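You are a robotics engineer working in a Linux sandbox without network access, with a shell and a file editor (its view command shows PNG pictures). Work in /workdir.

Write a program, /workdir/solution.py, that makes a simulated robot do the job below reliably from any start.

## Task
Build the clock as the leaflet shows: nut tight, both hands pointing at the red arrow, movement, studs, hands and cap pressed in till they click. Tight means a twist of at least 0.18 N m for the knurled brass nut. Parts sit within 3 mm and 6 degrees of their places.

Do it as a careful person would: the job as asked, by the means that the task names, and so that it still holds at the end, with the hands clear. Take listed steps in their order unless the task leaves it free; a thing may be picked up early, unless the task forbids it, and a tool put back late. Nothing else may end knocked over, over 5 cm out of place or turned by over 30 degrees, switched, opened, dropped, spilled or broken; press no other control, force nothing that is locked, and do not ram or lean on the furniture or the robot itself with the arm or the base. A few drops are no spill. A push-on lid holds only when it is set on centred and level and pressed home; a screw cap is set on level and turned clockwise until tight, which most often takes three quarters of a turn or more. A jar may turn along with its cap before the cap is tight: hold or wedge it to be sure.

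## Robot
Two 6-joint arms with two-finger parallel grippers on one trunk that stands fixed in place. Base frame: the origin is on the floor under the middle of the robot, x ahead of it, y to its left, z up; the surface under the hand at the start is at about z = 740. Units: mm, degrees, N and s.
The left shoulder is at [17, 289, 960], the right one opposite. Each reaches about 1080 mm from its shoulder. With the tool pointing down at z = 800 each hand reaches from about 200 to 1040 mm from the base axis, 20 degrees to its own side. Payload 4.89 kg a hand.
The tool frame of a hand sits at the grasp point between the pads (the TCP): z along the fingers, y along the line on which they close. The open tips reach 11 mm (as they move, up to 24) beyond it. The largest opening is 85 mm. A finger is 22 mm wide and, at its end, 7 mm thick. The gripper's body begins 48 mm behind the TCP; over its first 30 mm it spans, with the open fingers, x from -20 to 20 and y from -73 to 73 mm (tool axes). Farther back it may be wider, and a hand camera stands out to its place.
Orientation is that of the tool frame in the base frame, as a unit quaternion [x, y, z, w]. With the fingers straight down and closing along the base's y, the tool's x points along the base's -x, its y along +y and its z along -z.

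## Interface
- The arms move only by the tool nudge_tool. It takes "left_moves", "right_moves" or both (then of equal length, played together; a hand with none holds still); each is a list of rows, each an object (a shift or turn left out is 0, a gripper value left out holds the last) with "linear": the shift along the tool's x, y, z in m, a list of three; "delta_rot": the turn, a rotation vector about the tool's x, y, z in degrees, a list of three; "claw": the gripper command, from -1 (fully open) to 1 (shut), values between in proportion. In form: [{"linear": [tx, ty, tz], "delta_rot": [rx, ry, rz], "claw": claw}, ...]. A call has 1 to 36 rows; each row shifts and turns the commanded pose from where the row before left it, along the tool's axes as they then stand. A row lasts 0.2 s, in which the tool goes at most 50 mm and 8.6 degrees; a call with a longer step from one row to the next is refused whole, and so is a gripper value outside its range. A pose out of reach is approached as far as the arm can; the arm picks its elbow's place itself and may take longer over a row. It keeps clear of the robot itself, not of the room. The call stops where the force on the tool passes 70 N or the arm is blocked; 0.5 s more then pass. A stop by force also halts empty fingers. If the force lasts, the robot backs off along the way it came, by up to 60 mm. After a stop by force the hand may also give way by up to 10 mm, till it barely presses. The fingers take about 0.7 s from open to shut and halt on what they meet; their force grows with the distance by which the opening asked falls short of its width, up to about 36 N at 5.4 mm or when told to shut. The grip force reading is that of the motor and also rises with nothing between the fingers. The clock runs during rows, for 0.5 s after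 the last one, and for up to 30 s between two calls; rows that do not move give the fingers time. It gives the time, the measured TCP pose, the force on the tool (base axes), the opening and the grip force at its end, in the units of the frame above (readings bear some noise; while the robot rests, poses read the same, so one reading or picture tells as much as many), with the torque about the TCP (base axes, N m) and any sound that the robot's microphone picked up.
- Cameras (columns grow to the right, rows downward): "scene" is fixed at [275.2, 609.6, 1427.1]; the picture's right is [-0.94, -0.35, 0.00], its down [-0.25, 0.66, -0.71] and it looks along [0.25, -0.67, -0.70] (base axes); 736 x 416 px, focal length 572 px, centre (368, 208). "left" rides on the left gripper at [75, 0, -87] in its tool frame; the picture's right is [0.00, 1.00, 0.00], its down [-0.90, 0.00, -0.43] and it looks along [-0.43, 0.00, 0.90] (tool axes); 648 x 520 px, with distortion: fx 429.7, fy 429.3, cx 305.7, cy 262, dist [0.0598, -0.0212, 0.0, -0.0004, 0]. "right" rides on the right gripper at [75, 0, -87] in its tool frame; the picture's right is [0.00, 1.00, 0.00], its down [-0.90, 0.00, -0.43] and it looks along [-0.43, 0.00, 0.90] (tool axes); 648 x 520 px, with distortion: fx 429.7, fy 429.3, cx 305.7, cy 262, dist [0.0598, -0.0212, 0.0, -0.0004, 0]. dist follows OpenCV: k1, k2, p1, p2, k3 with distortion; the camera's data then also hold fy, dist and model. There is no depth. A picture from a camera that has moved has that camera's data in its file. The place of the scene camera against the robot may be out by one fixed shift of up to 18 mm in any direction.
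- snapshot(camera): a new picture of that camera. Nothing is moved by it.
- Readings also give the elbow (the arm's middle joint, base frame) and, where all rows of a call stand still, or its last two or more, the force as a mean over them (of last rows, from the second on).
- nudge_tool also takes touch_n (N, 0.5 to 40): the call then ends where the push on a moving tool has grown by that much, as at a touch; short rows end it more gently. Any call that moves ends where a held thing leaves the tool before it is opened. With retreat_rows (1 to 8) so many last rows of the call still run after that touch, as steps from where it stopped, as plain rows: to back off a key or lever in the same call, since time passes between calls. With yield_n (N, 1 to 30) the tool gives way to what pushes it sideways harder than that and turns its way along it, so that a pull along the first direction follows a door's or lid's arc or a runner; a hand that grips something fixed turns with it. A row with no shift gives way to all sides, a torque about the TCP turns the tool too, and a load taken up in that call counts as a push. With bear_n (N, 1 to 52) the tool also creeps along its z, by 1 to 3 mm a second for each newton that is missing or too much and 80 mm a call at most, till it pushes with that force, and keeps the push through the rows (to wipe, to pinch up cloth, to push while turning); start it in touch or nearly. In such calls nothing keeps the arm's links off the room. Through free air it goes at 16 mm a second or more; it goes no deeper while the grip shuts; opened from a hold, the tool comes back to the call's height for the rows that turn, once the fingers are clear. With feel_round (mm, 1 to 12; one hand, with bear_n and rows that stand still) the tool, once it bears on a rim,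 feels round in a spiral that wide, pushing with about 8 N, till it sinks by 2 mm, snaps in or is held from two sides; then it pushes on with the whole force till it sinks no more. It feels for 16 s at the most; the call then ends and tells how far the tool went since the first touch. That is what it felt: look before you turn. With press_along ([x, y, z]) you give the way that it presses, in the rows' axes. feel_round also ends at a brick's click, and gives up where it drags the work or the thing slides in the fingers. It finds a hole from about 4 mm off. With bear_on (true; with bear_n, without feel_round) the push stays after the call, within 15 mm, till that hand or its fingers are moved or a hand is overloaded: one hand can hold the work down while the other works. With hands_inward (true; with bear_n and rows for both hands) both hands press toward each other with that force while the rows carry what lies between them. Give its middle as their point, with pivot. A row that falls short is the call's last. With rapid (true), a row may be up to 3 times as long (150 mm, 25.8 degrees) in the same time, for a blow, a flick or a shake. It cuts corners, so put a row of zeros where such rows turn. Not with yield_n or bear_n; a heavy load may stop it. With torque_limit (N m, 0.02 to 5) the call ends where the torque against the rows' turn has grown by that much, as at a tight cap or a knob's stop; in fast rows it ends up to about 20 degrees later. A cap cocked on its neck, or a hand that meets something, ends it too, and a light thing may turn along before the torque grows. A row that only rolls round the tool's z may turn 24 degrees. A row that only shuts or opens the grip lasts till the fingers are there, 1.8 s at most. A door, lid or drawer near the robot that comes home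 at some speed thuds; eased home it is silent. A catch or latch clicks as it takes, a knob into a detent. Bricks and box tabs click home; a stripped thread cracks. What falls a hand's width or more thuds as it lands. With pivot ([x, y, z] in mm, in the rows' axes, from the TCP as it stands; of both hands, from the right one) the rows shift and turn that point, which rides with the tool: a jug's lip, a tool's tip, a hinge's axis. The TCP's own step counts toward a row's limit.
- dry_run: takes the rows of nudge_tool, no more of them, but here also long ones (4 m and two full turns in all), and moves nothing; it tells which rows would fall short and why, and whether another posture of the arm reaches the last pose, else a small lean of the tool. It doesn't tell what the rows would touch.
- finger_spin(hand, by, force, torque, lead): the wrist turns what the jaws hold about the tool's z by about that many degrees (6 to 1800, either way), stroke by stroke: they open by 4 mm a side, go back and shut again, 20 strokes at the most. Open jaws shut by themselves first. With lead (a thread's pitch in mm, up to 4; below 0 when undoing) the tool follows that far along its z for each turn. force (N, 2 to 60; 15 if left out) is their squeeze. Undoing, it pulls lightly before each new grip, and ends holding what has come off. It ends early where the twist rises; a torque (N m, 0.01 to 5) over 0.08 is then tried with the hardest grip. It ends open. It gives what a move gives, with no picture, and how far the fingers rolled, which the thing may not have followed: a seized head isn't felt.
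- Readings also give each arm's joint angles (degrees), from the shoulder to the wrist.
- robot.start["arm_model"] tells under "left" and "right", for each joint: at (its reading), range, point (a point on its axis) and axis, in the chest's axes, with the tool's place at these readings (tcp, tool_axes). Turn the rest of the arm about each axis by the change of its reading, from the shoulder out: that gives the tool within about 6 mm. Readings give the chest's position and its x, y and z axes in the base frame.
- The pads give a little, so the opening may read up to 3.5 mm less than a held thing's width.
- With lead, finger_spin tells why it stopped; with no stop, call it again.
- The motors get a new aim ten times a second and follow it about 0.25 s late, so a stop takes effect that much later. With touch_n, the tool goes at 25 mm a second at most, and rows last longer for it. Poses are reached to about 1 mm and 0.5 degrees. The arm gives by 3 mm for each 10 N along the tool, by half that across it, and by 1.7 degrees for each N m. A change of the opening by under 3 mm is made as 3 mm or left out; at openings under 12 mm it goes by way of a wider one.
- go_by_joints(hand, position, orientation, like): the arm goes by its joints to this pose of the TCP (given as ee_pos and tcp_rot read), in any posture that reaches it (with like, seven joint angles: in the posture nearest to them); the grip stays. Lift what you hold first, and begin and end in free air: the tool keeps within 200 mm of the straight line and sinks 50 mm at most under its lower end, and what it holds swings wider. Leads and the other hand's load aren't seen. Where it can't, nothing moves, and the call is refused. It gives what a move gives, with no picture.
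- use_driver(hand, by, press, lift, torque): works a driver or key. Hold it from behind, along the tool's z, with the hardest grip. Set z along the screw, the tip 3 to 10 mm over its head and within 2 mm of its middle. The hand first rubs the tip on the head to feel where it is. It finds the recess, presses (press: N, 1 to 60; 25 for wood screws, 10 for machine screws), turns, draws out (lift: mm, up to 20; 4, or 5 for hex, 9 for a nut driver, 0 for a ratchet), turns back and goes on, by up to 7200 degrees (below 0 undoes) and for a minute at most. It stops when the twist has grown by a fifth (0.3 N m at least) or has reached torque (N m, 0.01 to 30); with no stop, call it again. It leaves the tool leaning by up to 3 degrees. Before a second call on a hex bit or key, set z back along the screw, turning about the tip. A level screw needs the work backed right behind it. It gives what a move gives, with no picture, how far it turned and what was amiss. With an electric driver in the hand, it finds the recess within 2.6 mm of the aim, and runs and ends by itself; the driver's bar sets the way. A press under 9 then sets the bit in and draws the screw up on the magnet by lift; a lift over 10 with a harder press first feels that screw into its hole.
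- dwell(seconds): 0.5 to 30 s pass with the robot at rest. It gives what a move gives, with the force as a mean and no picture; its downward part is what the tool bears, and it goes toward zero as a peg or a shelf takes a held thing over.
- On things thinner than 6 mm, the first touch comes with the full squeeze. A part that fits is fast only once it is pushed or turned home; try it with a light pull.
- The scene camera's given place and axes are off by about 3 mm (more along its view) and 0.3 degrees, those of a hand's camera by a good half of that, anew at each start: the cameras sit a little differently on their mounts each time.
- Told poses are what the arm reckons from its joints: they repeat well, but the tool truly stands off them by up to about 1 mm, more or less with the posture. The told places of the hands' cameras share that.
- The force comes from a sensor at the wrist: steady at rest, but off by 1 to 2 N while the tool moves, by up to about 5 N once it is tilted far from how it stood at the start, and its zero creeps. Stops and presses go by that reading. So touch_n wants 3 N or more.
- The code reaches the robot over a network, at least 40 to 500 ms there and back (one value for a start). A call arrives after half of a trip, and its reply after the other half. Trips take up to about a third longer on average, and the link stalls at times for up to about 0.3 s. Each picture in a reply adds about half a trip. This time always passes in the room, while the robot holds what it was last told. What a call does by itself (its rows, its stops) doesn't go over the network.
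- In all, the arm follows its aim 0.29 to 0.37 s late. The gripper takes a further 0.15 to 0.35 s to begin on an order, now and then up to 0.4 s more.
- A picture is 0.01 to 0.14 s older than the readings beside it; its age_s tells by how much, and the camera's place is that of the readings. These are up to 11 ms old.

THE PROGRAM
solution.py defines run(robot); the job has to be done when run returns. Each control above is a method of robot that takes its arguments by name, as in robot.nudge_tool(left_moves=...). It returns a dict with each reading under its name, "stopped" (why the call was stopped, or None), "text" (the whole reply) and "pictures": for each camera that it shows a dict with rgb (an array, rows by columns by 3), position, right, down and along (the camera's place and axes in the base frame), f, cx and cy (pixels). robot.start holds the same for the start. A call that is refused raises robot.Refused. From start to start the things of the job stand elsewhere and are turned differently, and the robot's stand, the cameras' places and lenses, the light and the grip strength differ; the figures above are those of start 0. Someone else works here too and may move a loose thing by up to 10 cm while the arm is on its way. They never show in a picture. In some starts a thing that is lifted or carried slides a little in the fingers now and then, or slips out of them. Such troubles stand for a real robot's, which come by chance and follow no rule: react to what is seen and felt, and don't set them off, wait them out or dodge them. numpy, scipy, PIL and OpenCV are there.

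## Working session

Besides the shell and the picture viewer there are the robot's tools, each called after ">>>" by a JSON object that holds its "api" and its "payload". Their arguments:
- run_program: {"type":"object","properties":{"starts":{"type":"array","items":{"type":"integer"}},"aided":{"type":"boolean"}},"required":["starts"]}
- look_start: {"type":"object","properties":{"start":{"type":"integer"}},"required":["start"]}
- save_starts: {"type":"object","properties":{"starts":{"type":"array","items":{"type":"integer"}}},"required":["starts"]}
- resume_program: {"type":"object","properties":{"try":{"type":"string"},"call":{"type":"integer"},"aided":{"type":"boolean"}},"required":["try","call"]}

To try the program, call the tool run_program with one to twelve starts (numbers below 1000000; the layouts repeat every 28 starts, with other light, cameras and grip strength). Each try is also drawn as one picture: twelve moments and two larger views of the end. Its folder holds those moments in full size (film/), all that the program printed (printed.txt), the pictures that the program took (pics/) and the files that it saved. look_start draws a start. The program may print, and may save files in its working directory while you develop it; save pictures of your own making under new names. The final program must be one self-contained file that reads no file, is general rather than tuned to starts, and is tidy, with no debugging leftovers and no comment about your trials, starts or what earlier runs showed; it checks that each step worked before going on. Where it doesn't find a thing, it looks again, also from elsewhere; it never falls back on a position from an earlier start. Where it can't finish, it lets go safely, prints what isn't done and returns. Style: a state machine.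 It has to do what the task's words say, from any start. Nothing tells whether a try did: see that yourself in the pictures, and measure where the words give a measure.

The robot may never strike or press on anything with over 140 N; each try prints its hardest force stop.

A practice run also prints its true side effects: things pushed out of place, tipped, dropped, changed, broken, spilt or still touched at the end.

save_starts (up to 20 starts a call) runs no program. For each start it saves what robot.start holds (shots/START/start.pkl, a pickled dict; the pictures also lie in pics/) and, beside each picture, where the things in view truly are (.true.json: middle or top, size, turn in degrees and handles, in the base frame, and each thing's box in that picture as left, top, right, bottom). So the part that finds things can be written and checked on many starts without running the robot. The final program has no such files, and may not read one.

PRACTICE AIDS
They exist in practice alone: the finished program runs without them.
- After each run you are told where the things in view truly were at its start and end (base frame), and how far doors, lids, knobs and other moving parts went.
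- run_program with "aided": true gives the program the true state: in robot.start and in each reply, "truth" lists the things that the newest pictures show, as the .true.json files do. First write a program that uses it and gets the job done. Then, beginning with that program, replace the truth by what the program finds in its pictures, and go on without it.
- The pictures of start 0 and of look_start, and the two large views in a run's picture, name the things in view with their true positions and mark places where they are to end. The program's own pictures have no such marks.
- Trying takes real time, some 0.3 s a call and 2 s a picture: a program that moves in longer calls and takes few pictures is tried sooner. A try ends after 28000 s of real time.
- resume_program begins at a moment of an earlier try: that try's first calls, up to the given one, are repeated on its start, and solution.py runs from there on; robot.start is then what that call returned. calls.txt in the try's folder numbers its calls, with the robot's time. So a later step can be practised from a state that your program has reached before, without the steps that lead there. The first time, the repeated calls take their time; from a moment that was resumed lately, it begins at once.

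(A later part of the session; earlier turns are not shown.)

```bash
cd /workdir; cat src/a_geometry.py src/b_vision.py
```

```text
"""Builds the resin clock in the order of its leaflet.

Lengths are in mm and angles in degrees, in the base frame unless said otherwise.
A pose is a 4 x 4 matrix. A part's z axis points up when it sits in the clock,
and its x axis then points at the dial's red arrow.
"""
import itertools
from collections import namedtuple
from dataclasses import dataclass
from enum import Enum, auto
from functools import cached_property, lru_cache

import cv2
import numpy as np
from scipy.optimize import least_squares
from scipy.spatial import ConvexHull
from scipy.spatial.transform import Rotation

X, Y, Z = np.eye(3)
TABLE = 740.0
HANDS = ("left", "right")
SIDE = {"left": 1.0, "right": -1.0}
OTHER = {"left": "right", "right": "left"}


# ---------------------------------------------------------------- geometry

def unit(v):
    return np.asarray(v, float) / np.linalg.norm(v)


def turn(axis, degrees):
    return cv2.Rodrigues(np.asarray(axis, float) * np.radians(degrees))[0]


def turn_vector(matrix):
    return Rotation.from_matrix(matrix).as_rotvec(degrees=True)


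def angle_between(a, b):
    return float(np.degrees(np.arccos(np.clip(unit(a) @ unit(b), -1, 1))))


def wrapped(degrees):
    return (degrees + 180.0) % 360.0 - 180.0


def heading(degrees):
    return np.array([np.cos(np.radians(degrees)), np.sin(np.radians(degrees)), 0.0])


def bearing(v):
    return float(np.degrees(np.arctan2(v[1], v[0])))


def frame(z, x):
    """The axes with this z, and with x as near to the given one as can be."""
    z = unit(z)
    x = unit(x - z * (z @ x))
    return np.column_stack([x, np.cross(z, x), z])


def pose(position=(0, 0, 0), axes=None):
    out = np.eye(4)
    out[:3, 3] = position
    if axes is not None:
        out[:3, :3] = axes
    return out


def shifted(at, by):
    return pose(at[:3, 3] + by, at[:3, :3])


def carry(at, points):
    return np.asarray(points, float) @ at[:3, :3].T + at[:3, 3]


def inverse(at):
    return pose(-at[:3, :3].T @ at[:3, 3], at[:3, :3].T)


def level_distance(a, b):
    return float(np.hypot(a[0] - b[0], a[1] - b[1]))


def laid_on(own, seen, weights):
    """The pose on the table that brings its own points nearest to the places where they are seen."""
    own, seen = (np.array([complex(*point[:2]) for point in points]) for points in (own, seen))
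    own_middle, seen_middle = np.average(own, weights=weights), np.average(seen, weights=weights)
    angle = np.angle(np.sum(weights * (seen - seen_middle) * np.conj(own - own_middle)))
    origin = seen_middle - own_middle * np.exp(1j * angle)
    return pose((origin.real, origin.imag, TABLE), turn(Z, np.degrees(angle)))


def lathe(*profile, sides=32):
    """Corner points of a convex turned piece with this (radius, z) profile."""
    a = np.linspace(0, 2 * np.pi, sides, endpoint=False)
    return np.vstack([np.column_stack([r * np.cos(a), r * np.sin(a), np.full(sides, z)])
                      for r, z in profile])


def prism(outline, *levels):
    return np.array([(x, y, z) for z in levels for x, y in outline], float)


def block(xs, ys, zs):
    return np.array(list(itertools.product(xs, ys, zs)), float)


def face_planes(points):
    equations = ConvexHull(points).equations
    return equations[np.unique(equations.round(2), axis=0, return_index=True)[1]]


class Solid:
    """A convex body that may stand in the way of the fingers or of a camera."""

    def __init__(self, points):
        self.points = points
        self.low, self.high = points.min(0), points.max(0)

    @cached_property
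    def faces(self):
        return face_planes(self.points)

    @cached_property
    def column(self):
        """The faces of the body together with all the room under it."""
        return face_planes(np.vstack([self.points, self.points * (1, 1, 0)]))

    def clearance(self, points, enough):
        """How far the nearest point stays from the body and the room under it, up to enough."""
        near = (points < self.high + enough).all(1) & (points[:, :2] > self.low[:2] - enough).all(1)
        if not near.any():
            return enough
        return min(enough, float((points[near] @ self.column[:, :3].T + self.column[:, 3]).max(1).min()))

    def crossed(self, eye, ends):
        """Which of the lines from the eye to the ends pass through the body."""
        at_eye = self.faces[:, :3] @ eye + self.faces[:, 3]
        rates = (ends - eye) @ self.faces[:, :3].T
        shares = -at_eye / np.where(rates == 0, 1e-9, rates)
        return np.where(rates < 0, shares, 0).max(1) < np.where(rates >= 0, shares, 1).min(1).clip(max=1)


def clearance(points, solids, enough):
    return min([enough, points[:, 2].min() - TABLE] + [solid.clearance(points, enough) for solid in solids])


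# ---------------------------------------------------------------- the kit

DIAL_RADIUS, DIAL_HEIGHT = 95.0, 16.0
HOLE_RING, HOLE_CHAMFER = 77.0, 1.2
HEAD, PIN = 12.0, 8.0
BUSH_TOP, SPINDLE_TOP = 39.0, 59.0
CASE_OUTLINE = [(18, -6), (18, 6), (6, 18), (-14, 18), (-18, 14), (-18, -14), (-14, -18), (6, -18)]


@dataclass(frozen=True, eq=False)
class Kind:
    """One sort of part. Its levels are taken along its own z axis."""
    name: str
    colour: str
    pieces: tuple           # convex, the main one first
    width: float            # of the round piece that it is set in by
    tips: tuple             # levels on it that the finger tips may reach, the best first
    seat: float             # its level over the dial's foot in the finished clock
    straddle: float         # the opening at which the finger tips bear on its top
    handle: float = None    # the level up to which a hand covers it that passes it on
    pin: float = 0.0
    clicks: bool = True
    keyed: bool = False

    @cached_property
    def points(self):
        return np.vstack(self.pieces)

    @cached_property
    def top(self):
        return float(self.pieces[0][:, 2].max())

    @cached_property
    def middle(self):
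        return self.top / 2

    @cached_property
    def radius(self):
        return float(np.hypot(*self.pieces[0][:, :2].T).max())

    @cached_property
    def size(self):
        return float(np.linalg.norm(self.points - Z * self.middle, axis=1).max())


def stud(name, colour, width, pin):
    r, p = width / 2, pin / 2
    pieces = (lathe((r - 0.3, 0), (r, 0.4), (r, HEAD - 1.5), (r - 1.2, HEAD), sides=24),
              lathe((p, 0), (p, 0.8 - PIN), (p - 0.7, -PIN), sides=16))
    return Kind(name, colour, pieces, width, (2.5,), DIAL_HEIGHT, 0.0, handle=-1.5, pin=pin)


def clock_hand(name, width, blade, length, seat, straddle):
    tip = [(length - blade / 2 + blade / 2 * np.cos(a), blade / 2 * np.sin(a))
           for a in np.linspace(-np.pi / 2, np.pi / 2, 9)]
    pieces = (lathe((width / 2, 0), (width / 2, 7), sides=24),
              prism([(0, blade / 2), (0, -blade / 2)] + tip, 2, 4.8))
    return Kind(name, "dark", pieces, width, (1.5,), seat, straddle, keyed=True)


MOVEMENT = Kind("movement", "works",
                (prism(CASE_OUTLINE, 0.2, 16), lathe((4.4, 16), (4.4, 32), sides=16),
                 lathe((2.1, 39.5), (2.1, 52), sides=12)),
                9.0, (19.0,), 7.0, 14.0, handle=14.0, keyed=True)
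COVER = Kind("cover", "yellow", (lathe((28.5, 0), (28.5, 9.2), (27.7, 10), sides=48),),
             57.0, (2.5,), 17.0, 24.0, clicks=False)
WASHER = Kind("washer", "steel", (lathe((12, 0), (12, 3)),), 24.0, (-3.0, 0.7), 27.0, 14.0, clicks=False)
NUT = Kind("nut", "brass", (lathe((14, 0), (14, 8)),), 28.0, (1.5,), 30.0, 16.0, clicks=False)
TEAL = stud("teal stud", "teal", 21.0, 8.6)
ORANGE = stud("orange stud", "orange", 15.6, 6.3)
HOUR = clock_hand("hour hand", 17.0, 10.0, 45.5, 38.5, 10.0)
MINUTE = clock_hand("minute hand", 14.2, 8.0, 66.0, 46.5, 7.0)
CAP = Kind("cap", "red", (lathe((7.8, 0), (7.8, 11.5), (6.6, 13), sides=24),),
           15.6, (2.0,), 53.5, 0.0, handle=5.0)
KINDS = (COVER, MOVEMENT, TEAL, ORANGE, CAP, NUT, HOUR, MINUTE, WASHER)


@dataclass(eq=False)
class Part:
    kind: Kind
    pose: np.ndarray
    misfit: float = 0.0

    @property
    def middle(self):
        return carry(self.pose, Z * self.kind.middle)

    @property
    def axis(self):
        return self.pose[:3, 2]

    @property
    def tilt(self):
        return angle_between(self.axis, Z)

    @property
    def points(self):
        return carry(self.pose, self.kind.points)

    @property
    def pieces(self):
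        return [carry(self.pose, piece) for piece in self.kind.pieces]

    @cached_property
    def solids(self):
        return [Solid(piece) for piece in self.pieces]


def hole_places(dial):
    """The twelve stud holes at the dial's top, clockwise from the arrow."""
    return carry(dial, [HOLE_RING * heading(-30 * k) + DIAL_HEIGHT * Z for k in range(12)])


def hole_kind(k):
    return TEAL if k % 3 == 0 else ORANGE


class Step(namedtuple("Step", "kind hole", defaults=(None,))):
    """One part of the leaflet: on the spindle, or in a stud hole."""

    def seat(self, dial):
        place = 0 * Z if self.hole is None else HOLE_RING * heading(-30 * self.hole)
        return dial @ pose(place + self.kind.seat * Z)

    @property
    def entry(self):
        """How far over its seat the part may first touch something."""
        if self.hole is not None:
            return PIN
        return DIAL_HEIGHT - MOVEMENT.seat if self.kind is MOVEMENT else SPINDLE_TOP - self.kind.seat

    def __str__(self):
        return self.kind.name + ("" if self.hole is None else f" at {self.hole or 12} o'clock")


LEAFLET = ([Step(kind) for kind in (MOVEMENT, COVER, WASHER, NUT)]
           + [Step(kind, k) for kind in (TEAL, ORANGE) for k in range(12) if hole_kind(k) is kind]
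           + [Step(kind) for kind in (HOUR, MINUTE, CAP)])


# ---------------------------------------------------------------- the gripper

CAMERA_PLACE, CAMERA_AXIS = np.array([75.0, 0.0, -87.0]), unit([-0.43, 0.0, 0.9])
FINGER_HALF_WIDTH = 11.0
FULL_GAP = 85.0


def tip_reach(gap):
    """How far the finger tips stand beyond the TCP at this opening."""
    return float(np.sqrt(57.15 ** 2 - (gap / 2 - 6) ** 2) - 32.85)


def finger_pieces(gap):
    """Convex pieces that cover the fingers, in tool axes; each has its far face's corners first."""
    tip, g = tip_reach(gap), gap / 2

    def face(half_width, inner, outer, z):
        return block((-half_width, half_width), (inner, outer), (z,))

    pad = np.vstack([face(11, g, g + 7.2, tip), face(11, g, g + 7.2, tip - 38)])
    back = np.vstack([face(8, g + 5, g + 14.5, tip - 4), face(14, g + 1, g + 20, tip - 36)])
    links = np.vstack([face(14, g + 1, g + 42, tip - 36), face(20, min(g, 8), 80, -52)])
    return [piece * (1, sign, 1) for sign in (1, -1) for piece in (pad, back, links)]


def skin(corners, counts):
    """A net of points on the faces of a piece with eight corners."""
    shares = np.array(list(itertools.product(*(np.linspace(0, 1, n) for n in counts))))
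    shares = shares[((shares == 0) | (shares == 1)).any(1)]
    weights = [np.prod(np.where(corner, shares, 1 - shares), axis=1) for corner in block(*[(0, 1)] * 3)]
    return np.transpose(weights) @ corners


@lru_cache(maxsize=None)
def gripper_points(gap):
    """Points on the fingers, the gripper's body and its camera, in tool axes."""
    fingers = [skin(piece, counts) for piece, counts in zip(finger_pieces(gap), [(7, 7, 2), (7, 5, 3), (3, 3, 6)] * 2)]
    camera = skin(block((-25, 25), (-28, 28), (-25, 22)) + CAMERA_PLACE, (4, 4, 3))
    return np.vstack(fingers + [camera, lathe((42, -75), (45, -120), (50, -180), sides=12)])


def tool_axes(yaw, lean=0.0):
    """Fingers down, the camera behind them as seen along the yaw, the tips leaning ahead."""
    return turn(Z, yaw) @ turn(Y, -lean) @ np.diag([-1.0, 1.0, -1.0])


# ---------------------------------------------------------------- pictures

def log_colours(rgb):
    """Redness, yellowness and lightness of each pixel; the first two don't change in shade."""
    r, g, b = np.moveaxis(np.log(rgb + 4.0), -1, 0)
    return np.stack([r - g, g - b, g])


def least(*terms):
    return np.minimum.reduce(terms)


def darkness(red, yellow, light):
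    return least(-0.42 - light - red, -0.45 - 0.35 * (light + red) - 2.2 * yellow,
                 0.25 - np.abs(red + 0.15), yellow + 0.65)


# Each rule is positive on its colour; the arguments are taken against the table's wood.
COLOURS = {
    "teal": lambda red, yellow, light: -0.40 - red,
    "orange": lambda red, yellow, light: least(red - 0.25, yellow + 0.07, 0.22 + 0.55 * red - yellow),
    "red": lambda red, yellow, light: least(red - 0.42, 0.02 - yellow + 0.08 * red),
    "yellow": lambda red, yellow, light: least(yellow - 0.15, 0.05 + 0.6 * yellow - red),
    "brass": lambda red, yellow, light: least(yellow - 0.22, 0.6 * yellow - 0.05 - red),
    "steel": lambda red, yellow, light: least(-0.10 - yellow - 0.5 * red, red + 0.35, light + 0.9),
    "pale": lambda red, yellow, light: least(-0.15 - yellow, red + 0.35, light + 0.55),
    "wood": lambda red, yellow, light: least(0.1 - np.abs(red), 0.13 - np.abs(yellow), light + 0.45),
    "hole": lambda red, yellow, light: -0.8 - light,
    "dark": darkness,
    "works": lambda red, yellow, light: np.maximum.reduce([
        darkness(red, yellow, light), least(-0.95 - light, 0.3 - red), least(yellow - 0.2, 0.9 * yellow - red)]),
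}


def fill_holes(mask, largest):
    for contour in cv2.findContours(mask, cv2.RETR_LIST, cv2.CHAIN_APPROX_SIMPLE)[0]:
        if 0 < cv2.contourArea(contour, True) < largest:
            cv2.drawContours(mask, [contour], -1, 1, -1)
    return mask


class View:
    """One picture of a hand's camera, freed of distortion, with the place it was taken from."""

    def __init__(self, picture, hand, tool, gap, wood=None):
        self.hand, self.tool, self.gap = hand, tool, gap
        self.lens = np.array([[picture["f"], 0, picture["cx"]],
                              [0, picture["fy"], picture["cy"]], [0, 0, 1.0]])
        rgb = cv2.undistort(np.ascontiguousarray(picture["rgb"]), self.lens,
                            np.array(picture["dist"], float))
        self.rgb = cv2.GaussianBlur(rgb.astype(np.float32), (0, 0), 0.7)
        self.told = pose(picture["position"], frame(np.array(picture["along"], float),
                                                    np.array(picture["right"], float)))
        self.correct(np.zeros(6))
        self.logs = log_colours(self.rgb)
        self.wood = np.median(self.logs[:, self.clear_pixels(8)], axis=1) if wood is None else wood
        self.scores = {}

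    def correct(self, fix):
        """Applies the error of the camera's mount: a shift in tool axes and a turn of its own."""
        self.position = self.told[:3, 3] + self.tool[:3, :3] @ fix[:3]
        self.axes = self.told[:3, :3] @ turn(fix[3:], 1.0)
        self.matrix = self.lens @ self.axes.T

    def clear_pixels(self, margin):
        """The pixels that lie within the picture and that the fingers don't cover."""
        frame_ = np.ones(self.rgb.shape[:2], np.uint8)
        frame_[8:-8, 9:-9] = 0
        return (frame_ | self.paint([carry(self.tool, piece) for piece in finger_pieces(self.gap)], margin)) == 0

    @cached_property
    def clear(self):
        return self.clear_pixels(4)

    def project(self, points):
        p = (np.asarray(points, float) - self.position) @ self.matrix.T
        return p[..., :2] / np.maximum(p[..., 2:], 1.0)

    def on_level(self, pixel, z):
        ray = np.linalg.solve(self.matrix, [pixel[0], pixel[1], 1.0])
        return self.position + ray * (z - self.position[2]) / min(ray[2], -0.05)

    def pixel_size(self, point):
        return max(float((point - self.position) @ self.axes[:, 2]), 1.0) / self.lens[0, 0]

    def sample(self, image, points):
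        u, v = np.moveaxis(np.rint(self.project(points)).astype(int), -1, 0)
        return image[np.clip(v, 0, image.shape[0] - 1), np.clip(u, 0, image.shape[1] - 1)]

    def sees(self, points):
        return self.sample(self.clear, points)

    def paint(self, pieces, margin):
        """The pixels that these convex pieces cover, and so many more round them."""
        canvas = np.zeros(self.rgb.shape[:2], np.uint8)
        for piece in pieces:
            hull = cv2.convexHull(np.clip(self.project(piece), -4000, 4000).astype(np.float32))
            cv2.fillConvexPoly(canvas, np.rint(hull * 16).astype(np.int32), 1, shift=4)
        return cv2.dilate(canvas, np.ones((2 * margin + 1,) * 2, np.uint8))

    def score(self, colour):
        if colour not in self.scores:
            against_wood = self.logs - self.wood[:, None, None]
            self.scores[colour] = COLOURS[colour](*against_wood).astype(np.float32)
        return self.scores[colour]

    def mask(self, colour):
        return ((self.score(colour) > 0) & self.clear).astype(np.uint8)

    def flatten(self, image, corner, size, step):
        """The image as it lies on the level of corner, with columns along x and rows along y."""
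        to_pixels = self.matrix @ np.column_stack([X * step, Y * step, corner - self.position])
        return cv2.warpPerspective(image, to_pixels, size, flags=cv2.INTER_LINEAR | cv2.WARP_INVERSE_MAP)

    def blobs(self, colour, z):
        """Place on level z and area of each patch of this colour."""
        mask = cv2.morphologyEx(self.mask(colour), cv2.MORPH_OPEN, np.ones((3, 3), np.uint8))
        for contour in cv2.findContours(mask, cv2.RETR_CCOMP, cv2.CHAIN_APPROX_NONE)[0]:
            m = cv2.moments(contour)
            if m["m00"] > 12 and cv2.contourArea(contour, True) < 0:
                place = self.on_level((m["m10"] / m["m00"], m["m01"] / m["m00"]), z)
                yield place, (m["m00"] + 0.5 * len(contour)) * self.pixel_size(place) ** 2

    def spots(self, kind):
        """The pixels at the middles of whole patches that have the colour, girth and length of this kind."""
        step = self.pixel_size(self.on_level(self.lens[:2, 2], TABLE))
        mask = fill_holes(cv2.medianBlur(self.mask(kind.colour), 3), 400 / step ** 2)
        depth = cv2.GaussianBlur(cv2.distanceTransform(mask, cv2.DIST_L2, 5), (0, 0), 1.5 / step)
        narrowest = kind.radius * (0.25 if kind is MOVEMENT else 0.45)
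        peaks = depth >= cv2.dilate(depth, np.ones((2 * int(narrowest / step) + 3,) * 2, np.uint8))
        length = np.ptp(kind.points, axis=0).max()
        shortest, longest = (0.85, 1.16) if kind in (HOUR, MINUTE) else (0.6, 2.6 if kind.pin else 1.6)
        cut_off = cv2.dilate(1 - self.clear.astype(np.uint8), np.ones((5, 5), np.uint8)) > 0
        count, labels, boxes, _ = cv2.connectedComponentsWithStats(mask)
        for label in range(1, count):
            x, y, w, h, area = boxes[label]
            patch = labels[y:y + h, x:x + w] == label
            if area * step ** 2 < narrowest ** 2 or cut_off[y:y + h, x:x + w][patch].any():
                continue
            hull = cv2.convexHull(cv2.findNonZero(patch.astype(np.uint8)))[:, 0] + (x, y)
            rim = np.float32([self.on_level(pixel, TABLE + 12)[:2] for pixel in hull])
            inner = depth[y:y + h, x:x + w] * patch
            girth = inner.max() * self.pixel_size(self.on_level((x + w / 2, y + h / 2), TABLE + 12))
            if narrowest < girth < 1.35 * kind.radius and shortest < 2 * cv2.minEnclosingCircle(rim)[1] / length < longest:
                tops = peaks[y:y + h, x:x + w] & (inner >= (0.75 if kind.pin else 1.0) * inner.max())
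                yield from cv2.connectedComponentsWithStats(tops.astype(np.uint8))[3][1:] + (x, y)


def coverage(views, colour, corner, size, step):
    """For a grid on the level of corner: how many views show the colour there, and how many see it."""
    return (sum(view.flatten(view.mask(colour).astype(np.float32), corner, size, step) for view in views),
            sum(view.flatten(view.clear.astype(np.float32), corner, size, step) for view in views))


# ---------------------------------------------------------------- fitting outlines

class EdgeMap:
    """Signed distance in mm to the edge of a colour, in the piece of a view round a point.

    The edge can't be seen behind the solids, nor next to the alike pieces, which have its colour.
    """

    def __init__(self, view, kind, point, solids=(), alike=()):
        reach = kind.size + 14
        self.view, self.step = view, view.pixel_size(point)
        bundle = point + np.vstack([0 * Z, reach * np.eye(3), -reach * np.eye(3)])
        self.solids = [solid for solid in solids if solid.crossed(view.position, bundle).any()
                       or solid.clearance(point[None], 2 * reach) < 2 * reach]
        self.blurred = view.paint(alike, 3) > 0
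        half = int(min(reach / self.step * 1.3, 330)) + 6
        self.zoom = 3 if half < 60 else 2
        self.corner = np.rint(view.project(point)) - half
        window = np.array([[1 / self.zoom, 0, self.corner[0]], [0, 1 / self.zoom, self.corner[1]]])
        score = cv2.warpAffine(view.score(kind.colour), window, (2 * half * self.zoom,) * 2,
                               flags=cv2.INTER_LINEAR | cv2.WARP_INVERSE_MAP, borderValue=-1)
        mask = fill_holes(cv2.medianBlur((score > 0).astype(np.uint8), 5), 150 / (self.step / self.zoom) ** 2)
        outside = cv2.distanceTransform(1 - mask, cv2.DIST_L2, 5)
        inside = cv2.distanceTransform(mask, cv2.DIST_L2, 5)
        signed = np.clip(np.where(mask > 0, 0.5 - inside, outside - 0.5), -500, 500)
        self.field = cv2.GaussianBlur((signed * self.step / self.zoom).astype(np.float32), (0, 0), 1.0)

    def hidden(self, points):
        eye = self.view.position
        just_before = points + (eye - points) * 2.0 / np.linalg.norm(eye - points, axis=1, keepdims=True)
        return np.any([self.view.sample(self.blurred, points)]
                      + [solid.crossed(eye, just_before) for solid in self.solids], axis=0)

    def distance(self, points):
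        at = ((self.view.project(points) - self.corner) * self.zoom).astype(np.float32)
        return cv2.remap(self.field, at[..., 0], at[..., 1], cv2.INTER_LINEAR,
                         borderMode=cv2.BORDER_REPLICATE).astype(float)


def outline(view, pieces, spacing):
    """Points of the pieces that lie on their joint outline in the view."""
    hulls, rims = [], []
    for piece in pieces:
        pixels = view.project(piece)
        order = cv2.convexHull(pixels.astype(np.float32), returnPoints=False).ravel()
        ring = np.append(order, order[0])
        edges = np.diff(pixels[ring], axis=0)
        lengths = np.hypot(*edges.T) + 1e-9
        run = np.append(0, np.cumsum(lengths))
        marks = np.linspace(0, run[-1], max(8, int(run[-1] / spacing)), endpoint=False)
        rims.append(np.column_stack([np.interp(marks, run, piece[ring, i]) for i in range(3)]))
        normals = np.column_stack([edges[:, 1], -edges[:, 0]]) / lengths[:, None]
        hulls.append((normals, (normals * pixels[order]).sum(1)))
    kept = []
    for i, rim in enumerate(rims):
        pixels, free = view.project(rim), np.ones(len(rim), bool)
        for j, (normals, offsets) in enumerate(hulls):
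            if j != i:
                free &= (pixels @ normals.T - offsets).max(1) > 0.5
        kept.append(rim[free])
    return np.vstack(kept)


def moved_by(at, pivot, change):
    """The pose shifted by change[:3] and turned about the pivot by change[3:]."""
    spin = turn(change[3:], 1.0)
    return pose(pivot + change[:3] + spin @ (at[:3, 3] - pivot), spin @ at[:3, :3])


def freedoms(shifts=(), turns=()):
    """Rows of six numbers: the shifts and turns by which a part is likely to be out."""
    return np.array([np.r_[s, 0, 0, 0] for s in shifts] + [np.r_[0, 0, 0, t] for t in turns])


def fit_outline(part, maps, freedom, rounds=10):
    """Moves the part till its outline lies on the edges in the maps, which blur may have swollen a little.

    The result's misfit runs from 0 (all of the outline found) to 1 (none of it).
    """
    kind, pivot = part.kind, part.middle
    probes = 0.3 / (np.linalg.norm(freedom[:, :3], axis=1) + np.linalg.norm(freedom[:, 3:], axis=1) * kind.size / 57)
    amounts, swell = np.zeros(len(freedom)), 0.0
    for i in range(rounds + 1):
        at = moved_by(part.pose, pivot, amounts @ freedom)
        pieces = Part(kind, at).pieces
        nearby = [np.eye(4)] + [moved_by(part.pose, pivot, amounts @ freedom + row * probe) @ inverse(at)
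                                for row, probe in zip(freedom, probes) if i < rounds]
        found, widths, in_view = [], [], 0
        for edges in maps:
            points = outline(edges.view, pieces, max(1.5, kind.size / 24 / edges.step))
            points = points[edges.view.sees(points)]
            in_view += len(points)
            points = points[~edges.hidden(points)]
            if len(points):
                found.append(edges.distance(np.stack([carry(near, points) for near in nearby])))
                widths.append(np.full(len(points), 0.3 + 0.5 * edges.step))
        if sum(map(len, widths)) < 10:
            return Part(kind, at, 1.0)
        found, widths = np.hstack(found), np.concatenate(widths)
        errors = found[0] + swell * widths
        if i == rounds:
            loose = 2 * widths if rounds else 6 * widths
            missed = np.sum(errors ** 2 / (errors ** 2 + loose ** 2)) + 0.4 * (in_view - len(errors))
            return Part(kind, at, float(missed / in_view + 0.05 * swell ** 2))
        slopes = np.column_stack([(found[1:] - found[0]).T / probes, widths])
        soft = widths * max(1.0, 6.0 * 0.7 ** i)
        weights = 1 / (1 + (errors / soft) ** 2) / (3 * widths) ** 2
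        stiffness = np.append(np.ones(len(amounts)), 4.0)
        system = slopes.T @ (slopes * weights[:, None]) + np.diag(stiffness)
        change = np.linalg.solve(system, slopes.T @ (errors * weights) + stiffness * np.append(amounts, swell))
        amounts, swell = amounts - change[:-1], float(np.clip(swell - change[-1], -1, 1))


def resting_axes(kind):
    """The ways in which a part of this kind may rest, each as a list of axes that differ by their turn."""
    def tipped(tilt, step, rolls=(0,)):
        return [turn(Z, a) @ turn(Y, tilt) @ turn(Z, roll) for a in range(0, 360, step) for roll in rolls]

    if kind is MOVEMENT:
        return [tipped(0, 15)] + [tipped(90, 20, (roll,)) for roll in (0, 90, 180, 270, 45, -45)]
    if kind.keyed:
        return [tipped(0, 10)]
    if kind.pin:
        return [tipped(0, 360), tipped(180, 360), tipped(92, 30), tipped(58, 30)]
    return [tipped(0, 360)] + ([tipped(90, 30)] if kind is CAP else [])


def fit_resting(kind, view, pixel, levels, maps):
    """The pose that best explains the maps, for a part that shows at the pixel and rests on one of the levels."""
    slide = [8 * X, 8 * Y, (1.0 if len(maps) > 1 else 0.2) * Z]
    fits = []
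    for ways in resting_axes(kind):
        depth = -((kind.points - Z * kind.middle) @ ways[0][2]).min()
        for level in levels:
            middle = view.on_level(pixel, level + depth)
            guesses = [Part(kind, pose(middle - axes[:, 2] * kind.middle, axes)) for axes in ways]
            guesses.sort(key=lambda guess: fit_outline(guess, maps, freedoms(slide), 0).misfit)
            for guess in guesses[:1 + len(ways) // 8]:
                turns = [25 * Z] if len(ways) > 1 else []
                fits.append(fit_outline(guess, maps, freedoms(slide, turns), 8))
    return min(fits, key=lambda fit: fit.misfit)
```

```bash
cd /workdir; cat src/c_dial.py src/d_bench.py
```

```text
# ---------------------------------------------------------------- the dial

DIAL = lathe((DIAL_RADIUS, 0), (DIAL_RADIUS, DIAL_HEIGHT), sides=48)
ARROW_RING = 48.5
ARROW = prism([(ARROW_RING + 13, 0), (ARROW_RING - 7, 9), (ARROW_RING - 7, -9)], DIAL_HEIGHT)


def hole_sightings(view, dial, slack=4.0):
    """The stud holes that show empty in the view, as {number: pixel of the hole's middle}."""
    step, found = 0.2, {}
    for k, place in enumerate(hole_places(dial) - HOLE_CHAMFER * Z):
        radius = hole_kind(k).pin / 2 + 0.15
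        half = radius + slack + 1
        corner, n = place - half * (X + Y), int(2 * half / step)
        if not view.sees([place + (radius + 1) * heading(a) for a in range(0, 360, 60)]).all():
            continue
        patch = view.flatten(view.rgb, corner, (n, n), step)[..., 0]
        low, high = np.percentile(patch, [2, 70])
        if low > 0.62 * high:
            continue
        dark = (patch < (low + high) / 2).astype(np.uint8)
        _, _, stats, centres = cv2.connectedComponentsWithStats(dark)
        for (x, y, w, h, area), centre in zip(stats[1:], centres[1:]):
            whole = x > 0 and y > 0 and x + w < n and y + h < n
            round_ = abs(w - h) * step < 1.2 and area > 0.7 * w * h
            if whole and round_ and abs(np.sqrt(area / np.pi) * step - radius) < 0.5:
                found[k] = view.project(corner + step * np.r_[centre, 0])
    return found


def rim_sightings(view, dial, slack=6.0):
    """Pixels of the dial's upper edge, where it stands against the table."""
    top = carry(dial, DIAL_HEIGHT * Z)
    radii = np.arange(DIAL_RADIUS - slack, DIAL_RADIUS + slack, 0.25)
    pixels = []
    for a in range(0, 360, 4):
        line = top + radii[:, None] * heading(a)
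        if (view.position - line[0]) @ heading(a) > 0 or not view.sees(line[::8]).all():
            continue
        at = view.project(line).astype(np.float32)[None]
        score = cv2.remap(view.score("pale"), at[..., 0], at[..., 1], cv2.INTER_LINEAR)[0]
        pale = np.flatnonzero(score > 0)
        if len(pale) > 6 and pale[-1] < len(radii) - 4 and len(pale) == pale[-1] + 1:
            pixels.append(at[0, pale[-1]] / 2 + at[0, pale[-1] + 1] / 2)
    return pixels


def arrow_bearing(views, top, otherwise):
    """The way from the dial's middle to its red arrow, where that shows."""
    bearings = [bearing(place - top) for view in views for place, area in view.blobs("red", top[2])
                if abs(level_distance(place, top) - ARROW_RING) < 7 and 85 < area < 220]
    if not bearings:
        return otherwise
    return bearings[0] + float(np.median(wrapped(np.array(bearings) - bearings[0])))


def stud_sightings(view, dial, filled, slack):
    """The studs that show in the filled holes, as {number: pixel of the hole's middle}."""
    found = {}
    for k in filled:
        part = Part(hole_kind(k), Step(hole_kind(k), k).seat(dial))
        if view.sees(part.points).all():
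            edges = EdgeMap(view, part.kind, part.middle, [Solid(carry(dial, DIAL))])
            part = fit_outline(part, [edges], freedoms([slack * X, slack * Y]), 6)
            if part.misfit < 0.35:
                found[k] = view.project(part.pose[:3, 3] - HOLE_CHAMFER * Z)
    return found


def refine_dial(dial, views, filled=(), slack=4.0):
    """The dial's pose from its holes, studs and rim, or None if it doesn't show within slack of there."""
    holes = [(view, k, pixel, spread) for view in views
             for found, spread in ((hole_sightings(view, dial, slack), 0.15),
                                   (stud_sightings(view, dial, filled, slack), 0.5))
             for k, pixel in found.items()]
    rim = [(view, pixel) for view in views for pixel in rim_sightings(view, dial, slack + 2)]
    if len(holes) < 2 and len(rim) < 10:
        return None
    rim_from = np.array([view.position for view, _ in rim]).reshape(-1, 3)
    rim_rays = np.array([view.on_level(pixel, TABLE) for view, pixel in rim]).reshape(-1, 3) - rim_from
    spreads = np.array([spread for *_, spread in holes for _ in "xy"] + [0.8] * len(rim))

    def placed(x):
        return pose([dial[0, 3] + x[0], dial[1, 3] + x[1], TABLE + x[2]], turn(Z, x[3]) @ dial[:3, :3])

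    def errors(x):
        at = placed(x)
        places = hole_places(at) - HOLE_CHAMFER * Z
        of_holes = [(view.on_level(pixel, places[k, 2]) - places[k])[:2] for view, k, pixel, _ in holes]
        points = rim_from + rim_rays * ((at[2, 3] + DIAL_HEIGHT - rim_from[:, 2]) / rim_rays[:, 2])[:, None]
        of_rim = np.hypot(*(points - at[:3, 3])[:, :2].T) - DIAL_RADIUS + 0.35
        return np.r_[np.concatenate(of_holes + [of_rim]) / spreads, x / (8.0, 8.0, 0.5, 3.0)]

    start = least_squares(errors, np.zeros(4), loss="soft_l1").x
    result = least_squares(errors, start, loss="cauchy")
    return placed(result.x) if np.median(np.abs(result.fun[:-4]) * spreads) < 0.3 * slack else None


def find_dial(views, filled=(), old_way=None):
    """Searches the table for a pale disc with bare wood round it and a red arrow on it."""
    corner, size, step = np.array([200.0, -600.0, TABLE + DIAL_HEIGHT]), (225, 300), 4.0
    pale, seen = coverage(views, "pale", corner, size, step)
    radius = np.hypot(*np.mgrid[-28:29, -28:29]) * step
    disc, ring = (radius > 30) & (radius < DIAL_RADIUS - 2), (radius > DIAL_RADIUS + 3) & (radius < 112)
    kernel = (disc / disc.sum() - ring / ring.sum()).astype(np.float32)
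    match = cv2.filter2D((pale + 0.05) / (seen + 0.1), -1, kernel)
    for _ in range(3):
        row, column = np.unravel_index(np.argmax(match), match.shape)
        if match[row, column] < 0.4:
            break
        cv2.circle(match, (int(column), int(row)), 12, 0, -1)
        dial = pose(corner + step * np.array([column, row, 0]) - DIAL_HEIGHT * Z)
        for _ in range(2):
            way = arrow_bearing(views, carry(dial, DIAL_HEIGHT * Z), old_way)
            dial = None if way is None else refine_dial(pose(dial[:3, 3], turn(Z, way)), views, filled, 8.0)
            if dial is None:
                break
        else:
            return dial
    return None


def mount_error(dial, views):
    """The error of a hand camera's given place and axes, from the dial's holes in several views."""
    sightings = [hole_sightings(view, dial, 7.0) for view in views]
    if sum(len(found) >= 5 for found in sightings) < 3:
        return None

    def errors(x):
        places = hole_places(pose(dial[:3, 3] * (1, 1, 0) + TABLE * Z + x[6:9], turn(Z, x[9]) @ dial[:3, :3]))
        out = [x[:6] / (3.0, 3.0, 3.0, 0.25, 0.25, 0.25), x[8:9] / 0.3]
        for view, found in zip(views, sightings):
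            view.correct(x[:6])
            out += [(view.project(places[k] - HOLE_CHAMFER * Z) - pixel) / 0.5 for k, pixel in found.items()]
        return np.concatenate(out)

    result = least_squares(errors, np.zeros(10), loss="soft_l1")
    return result.x[:6] if np.median(np.abs(result.fun)) < 1.0 else None


# ---------------------------------------------------------------- the table

RACK_HEIGHT, RACK_PITCH = 18.0, 42.0
RACK = block((-63, 63), (-42, 42), (0, RACK_HEIGHT))
RACK_HOLES = block((-RACK_PITCH, 0, RACK_PITCH), (-RACK_PITCH / 2, RACK_PITCH / 2), (RACK_HEIGHT,))
REST = [block((-42, 42), (-75, 75), (0, 12)),
        block((-32, -24), (-18, 70), (0, 16)), block((7, 15), (-18, 70), (0, 18))]
REST_PLACES = {HOUR: (-28.0, 50.5, 16.0), MINUTE: (-27.7, 5.7, 16.0), WASHER: (0.0, -52.0, 17.0)}
LEAFLET_SLOPE, LEAFLET_HEIGHT = 57.0, 260.0
GOOD_FIT = 0.5
LOOKALIKES = {MOVEMENT: (MOVEMENT, COVER), NUT: (NUT, COVER, MOVEMENT), WASHER: (WASHER, TEAL),
              HOUR: (HOUR, MOVEMENT), MINUTE: (MINUTE, HOUR, MOVEMENT)}


def rack_marks(views):
    """Places that may be holes of a rack, each with a weight: empty holes tell more than studs."""
    level = TABLE + RACK_HEIGHT
    marks = [(place, 1.0) for view in views for place, area in view.blobs("hole", level - 0.5) if 20 < area < 100]
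    return marks + [(view.on_level(pixel, level + HEAD / 2), 0.1)
                    for view in views for kind in (TEAL, ORANGE) for pixel in view.spots(kind)]


def match_rack(rack, marks):
    """The rack laid on the marks that lie at its holes, and how many of its holes have one."""
    places, weights = np.array([place[:2] for place, _ in marks]), np.array([weight for _, weight in marks])
    distances = np.linalg.norm(carry(rack, RACK_HOLES)[:, None, :2] - places, axis=2)
    holes, chosen = np.nonzero(distances < 4.5)
    if len(set(holes)) < 3:
        return rack, 0
    return laid_on(RACK_HOLES[holes], places[chosen], weights[chosen]), len(set(holes))


def find_racks(views):
    marks, places = rack_marks(views), []
    for place, _ in marks:
        if all(level_distance(place, other) > 4 for other in places):
            places.append(place)
    fits = [match_rack(laid_on(RACK_HOLES[[k, k + 1]], (a, b), np.ones(2)), marks)
            for a, b in itertools.combinations(places, 2) if abs(level_distance(a, b) - RACK_PITCH) < 3.5
            for k in (0, 2, 4)]
    racks = []
    for rack, count in sorted(fits, key=lambda fit: -fit[1]):
        if count >= 5 and all(level_distance(rack[:3, 3], other[:3, 3]) > 80 for other in racks):
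            racks.append(match_rack(rack, marks)[0])
    return racks


def find_leaflets(views, dial):
    """Wedges that stand for the pale boards behind the dial, which lean away from their feet."""
    corner, size, step = np.array([dial[0, 3] + DIAL_RADIUS + 25, -600.0, TABLE]), (130, 400), 3.0
    (pale, seen), (wood, _) = (coverage(views, colour, corner, size, step) for colour in ("pale", "wood"))
    board = (pale > 0.5 * seen + 0.1) & (cv2.blur(np.float32(wood > 0.5 * seen + 0.1), (25, 1), anchor=(0, 0)) < 0.25)
    rows = np.flatnonzero(board.any(1) & ~board[:, 0])
    fronts, wedges = board.argmax(1), []
    while len(rows) > 20:
        lines = [(slope, fronts[row] - slope * row) for row in rows[::3] for slope in np.linspace(-0.3, 0.3, 21)]
        on_line = max((rows[np.abs(np.polyval(line, rows) - fronts[rows]) < 1.6] for line in lines), key=len)
        on_line = max(np.split(on_line, np.flatnonzero(np.diff(on_line) > 25) + 1), key=len)
        if len(on_line) < 20:
            break
        ends = on_line[[0, -1]] + (-2, 2)
        foot = corner + step * np.column_stack([np.polyval(np.polyfit(on_line, fronts[on_line], 1), ends), ends, (0, 0)])
        back = foot + unit(np.cross(foot[1] - foot[0], Z)) * LEAFLET_HEIGHT / np.tan(np.radians(LEAFLET_SLOPE))
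        wedges.append(Solid(np.vstack([foot, back, back + LEAFLET_HEIGHT * Z])))
        rows = rows[(rows < ends[0]) | (rows > ends[1])]
    return wedges


class Bench:
    """What is known to stand on the table."""

    def __init__(self):
        self.dial, self.rest = None, None
        self.racks, self.leaflets, self.overview = [], [], []
        self.loose, self.mirages, self.done = [], [], []

    @property
    def filled(self):
        return [step.hole for step in self.done if step.hole is not None]

    def parts(self, without=()):
        built = [Part(step.kind, step.seat(self.dial)) for step in self.done if step not in without]
        return built + [part for part in self.loose if part not in without]

    def solids(self, without=()):
        boards = [carry(self.dial, DIAL)] + [carry(rack, RACK) for rack in self.racks]
        boards += [] if self.rest is None else [carry(self.rest, piece) for piece in REST]
        return ([Solid(board) for board in boards] + self.leaflets
                + [solid for part in self.parts(without) for solid in part.solids])

    def holes(self):
        return np.vstack([hole_places(self.dial)] + [carry(rack, RACK_HOLES) for rack in self.racks])

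    def edge_maps(self, kind, point, views, without=()):
        solids = self.solids(without)
        alike = [piece for part in self.parts(without) if part.kind.colour == kind.colour for piece in part.pieces]
        alike += [carry(self.dial, ARROW)] if kind is CAP else []
        return [EdgeMap(view, kind, point, solids, alike) for view in views]

    def fit_spot(self, kind, view, pixel, views, without=()):
        """The part of this kind that shows at the pixel, as it rests on the table or on something else."""
        levels = {TABLE, TABLE + REST_PLACES.get(kind, 0 * Z)[2]}
        for solid in self.solids(without):
            level = solid.high[2]
            broad = (solid.high - solid.low)[:2].max() > 35 and level < TABLE + 40
            if broad and solid.clearance(view.on_level(pixel, level + 6)[None] - 10 * Z, 9) < 9:
                levels.add(round(level))
        maps = self.edge_maps(kind, view.on_level(pixel, TABLE + 12), views, without)
        fit = fit_resting(kind, view, pixel, levels, maps)
        for hole in self.holes() if kind.pin else ():
            if level_distance(view.on_level(pixel, hole[2] + kind.middle), hole) < 6:
                sunk = fit_outline(Part(kind, pose(hole)), maps, freedoms([2 * X, 2 * Y, 0.3 * Z]))
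                if sunk.misfit < fit.misfit + 0.1:
                    return sunk
        if fit.misfit > 0.2 and len(maps) > 1:
            askew = fit_outline(fit, maps, freedoms(4 * np.eye(3), 12 * np.eye(3)))
            if askew.misfit < fit.misfit - 0.1 and askew.points[:, 2].min() > TABLE - 2:
                return askew
        return fit

    def find_parts(self, kind, views):
        """All that looks like a loose part of this kind, the likeliest first."""
        spots = [(view, pixel, view.on_level(pixel, TABLE + 12)) for view in views for pixel in view.spots(kind)]
        spots.sort(key=lambda spot: level_distance(spot[0].position, spot[2]))
        known, found, tried = [part for part in self.parts() if part.kind in LOOKALIKES.get(kind, (kind,))], [], []
        for view, pixel, place in spots:
            taken = self.leaflets + [solid for part in known + found for solid in part.solids]
            if (sum(level_distance(place, other) < 12 for other in tried) > 1 or not within_reach(place)
                    or any(solid.crossed(view.position, view.on_level(pixel, TABLE)[None])[0] for solid in taken)):
                continue
            tried.append(place)
            cross = place + kind.size * np.array([X, -X, Y, -Y])
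            others = sorted((other for other in views if other.sees(cross).all()
                             and angle_between(other.position - place, view.position - place) > 12),
                            key=lambda other: np.linalg.norm(other.position - place))
            fit = self.fit_spot(kind, view, pixel, [view] + others[:1])
            if fit.misfit < GOOD_FIT and self.has_room_for(fit, found):
                found.append(fit)
        return sorted(found, key=self.doubt)

    def doubt(self, part):
        """Grows for a part that fits badly, lies far off or off its rest, or wasn't there at a closer look."""
        mirages = sum(other.kind is part.kind and level_distance(other.middle, part.middle) < 12
                      for other in self.mirages)
        far_off = max(0.0, level_distance(part.middle, self.dial[:3, 3]) - 380) / 500
        return part.misfit + 0.2 * mirages + far_off + 0.15 * (part.kind in REST_PLACES and not at_rest_level(part))

    def has_room_for(self, part, others=()):
        return all(np.linalg.norm(part.middle - other.middle) > 9 for other in self.loose + list(others))

    def take_stock(self, views):
        """Finds the racks, the leaflet, the parts rest and the loose parts anew."""
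        self.overview, self.loose = views, []
        self.racks, self.leaflets = find_racks(views), find_leaflets(views, self.dial)
        for kind in KINDS:
            needed = sum(step.kind is kind and step not in self.done for step in LEAFLET)
            self.loose += self.find_parts(kind, views)[:needed] if needed else []
        self.place_rest()

    def place_rest(self):
        """The parts rest is told by the hands and the washer that lie on it."""
        own, seen = [], []
        for part in self.loose:
            if part.kind in REST_PLACES and at_rest_level(part):
                for along in (0 * X, 40 * X) if part.kind.keyed else (0 * X,):
                    own.append(REST_PLACES[part.kind] + along)
                    seen.append(carry(part.pose, along))
        if len(own) > 1:
            rest = laid_on(own, seen, np.ones(len(own)))
            if np.abs(carry(rest, own) - seen)[:, :2].max() < 8:
                self.rest = rest

    def look_closer(self, part, views):
        """Fits a loose part anew in views that were taken of it, or forgets it where it has gone."""
        view = views[-1]
        spots = sorted(view.spots(part.kind), key=lambda pixel: np.linalg.norm(pixel - view.project(part.middle)))
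        self.loose.remove(part)
        for pixel in spots[:2]:
            if level_distance(view.on_level(pixel, part.middle[2]), part.middle) < 30:
                fit = self.fit_spot(part.kind, view, pixel, views)
                if fit.misfit < GOOD_FIT and self.has_room_for(fit):
                    self.loose.append(fit)
                    return fit
        self.mirages.append(part)
        return None

    def adjust(self, part, views):
        """Corrects a loose part's pose by a little, and tells how well it suits the last view."""
        maps = self.edge_maps(part.kind, part.middle, views, [part])
        turns = [6 * Z] if part.kind.keyed or 20 < part.tilt < 160 else []
        fit = fit_outline(part, maps, freedoms([3 * X, 3 * Y, (0.5 if len(maps) > 1 else 0.05) * Z], turns))
        fit.misfit = fit_outline(fit, maps[-1:], freedoms([0.01 * Z]), 1).misfit
        return fit

    def fit_held(self, part, view, tool, fingers):
        """Corrects a part in a gripper, where it can slide along the pads and turn between them."""
        kind = part.kind
        edges, = self.edge_maps(kind, part.middle, [view])
        edges.solids += [Solid(piece) for piece in fingers]
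        if kind is MOVEMENT:
            edges.blurred |= view.paint(fingers, 3) > 0
        across, closing, along = tool[:3, :3].T
        turns = [8 * part.axis] if kind.keyed else []
        fit = fit_outline(part, [edges], freedoms([2 * across, 0.6 * closing, 1.5 * along], turns))
        return fit if fit.misfit < GOOD_FIT else part

    def fit_seat(self, step, views):
        part = Part(step.kind, step.seat(self.dial))
        maps = self.edge_maps(step.kind, part.middle, views, [step])
        return fit_outline(part, maps, freedoms([1.5 * X, 1.5 * Y, 0.3 * Z], [5 * Z] if step.kind.keyed else []))

    def in_seat(self, step, views):
        """The step's part as the views show it in its seat, or None if they don't."""
        fit = self.fit_seat(step, views)
        return fit if fit.misfit < GOOD_FIT and level_distance(fit.pose[:3, 3], step.seat(self.dial)[:3, 3]) < 2 else None

    def askew(self, step, views):
        """By how much the step's part points beside the arrow."""
        return wrapped(bearing(self.fit_seat(step, views).pose[:3, 0]) - bearing(self.dial[:3, 0]))

    def refresh(self, part, views):
        """Corrects the racks and the parts that stand near a part."""
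        marks = rack_marks(views)
        self.racks = [match_rack(rack, marks)[0] if marks else rack for rack in self.racks]
        for i, other in enumerate(self.loose):
            if other is not part and level_distance(other.middle, part.middle) < other.kind.size + 45:
                fit = self.adjust(other, views)
                self.loose[i] = fit if fit.misfit < GOOD_FIT else other
        self.place_rest()

    def on_dial(self, part):
        return level_distance(part.middle, self.dial[:3, 3]) < DIAL_RADIUS and part.middle[2] > TABLE + DIAL_HEIGHT

    def topmost(self, part):
        """The part itself, or the one that lies on it."""
        return next((other for other in self.loose if other.middle[2] > part.middle[2] + 7
                     and level_distance(other.middle, part.middle) < part.kind.radius + 2), part)

    def is_bare(self, place, radius):
        """Whether the overview shows plain table all round the place."""
        points = place + np.array([r * radius * heading(a) for r in (0.3, 0.65, 1) for a in range(0, 360, 20)])
        wood = np.any([view.sees(points) & (view.sample(view.score("wood"), points) > 0)
                       for view in self.overview], axis=0)
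        return wood.mean() > 0.93


def at_rest_level(part):
    return abs(part.pose[2, 3] - TABLE - REST_PLACES[part.kind][2]) < 4


def within_reach(place):
    return 250 < place[0] < 1020 and abs(place[1]) < 560
```

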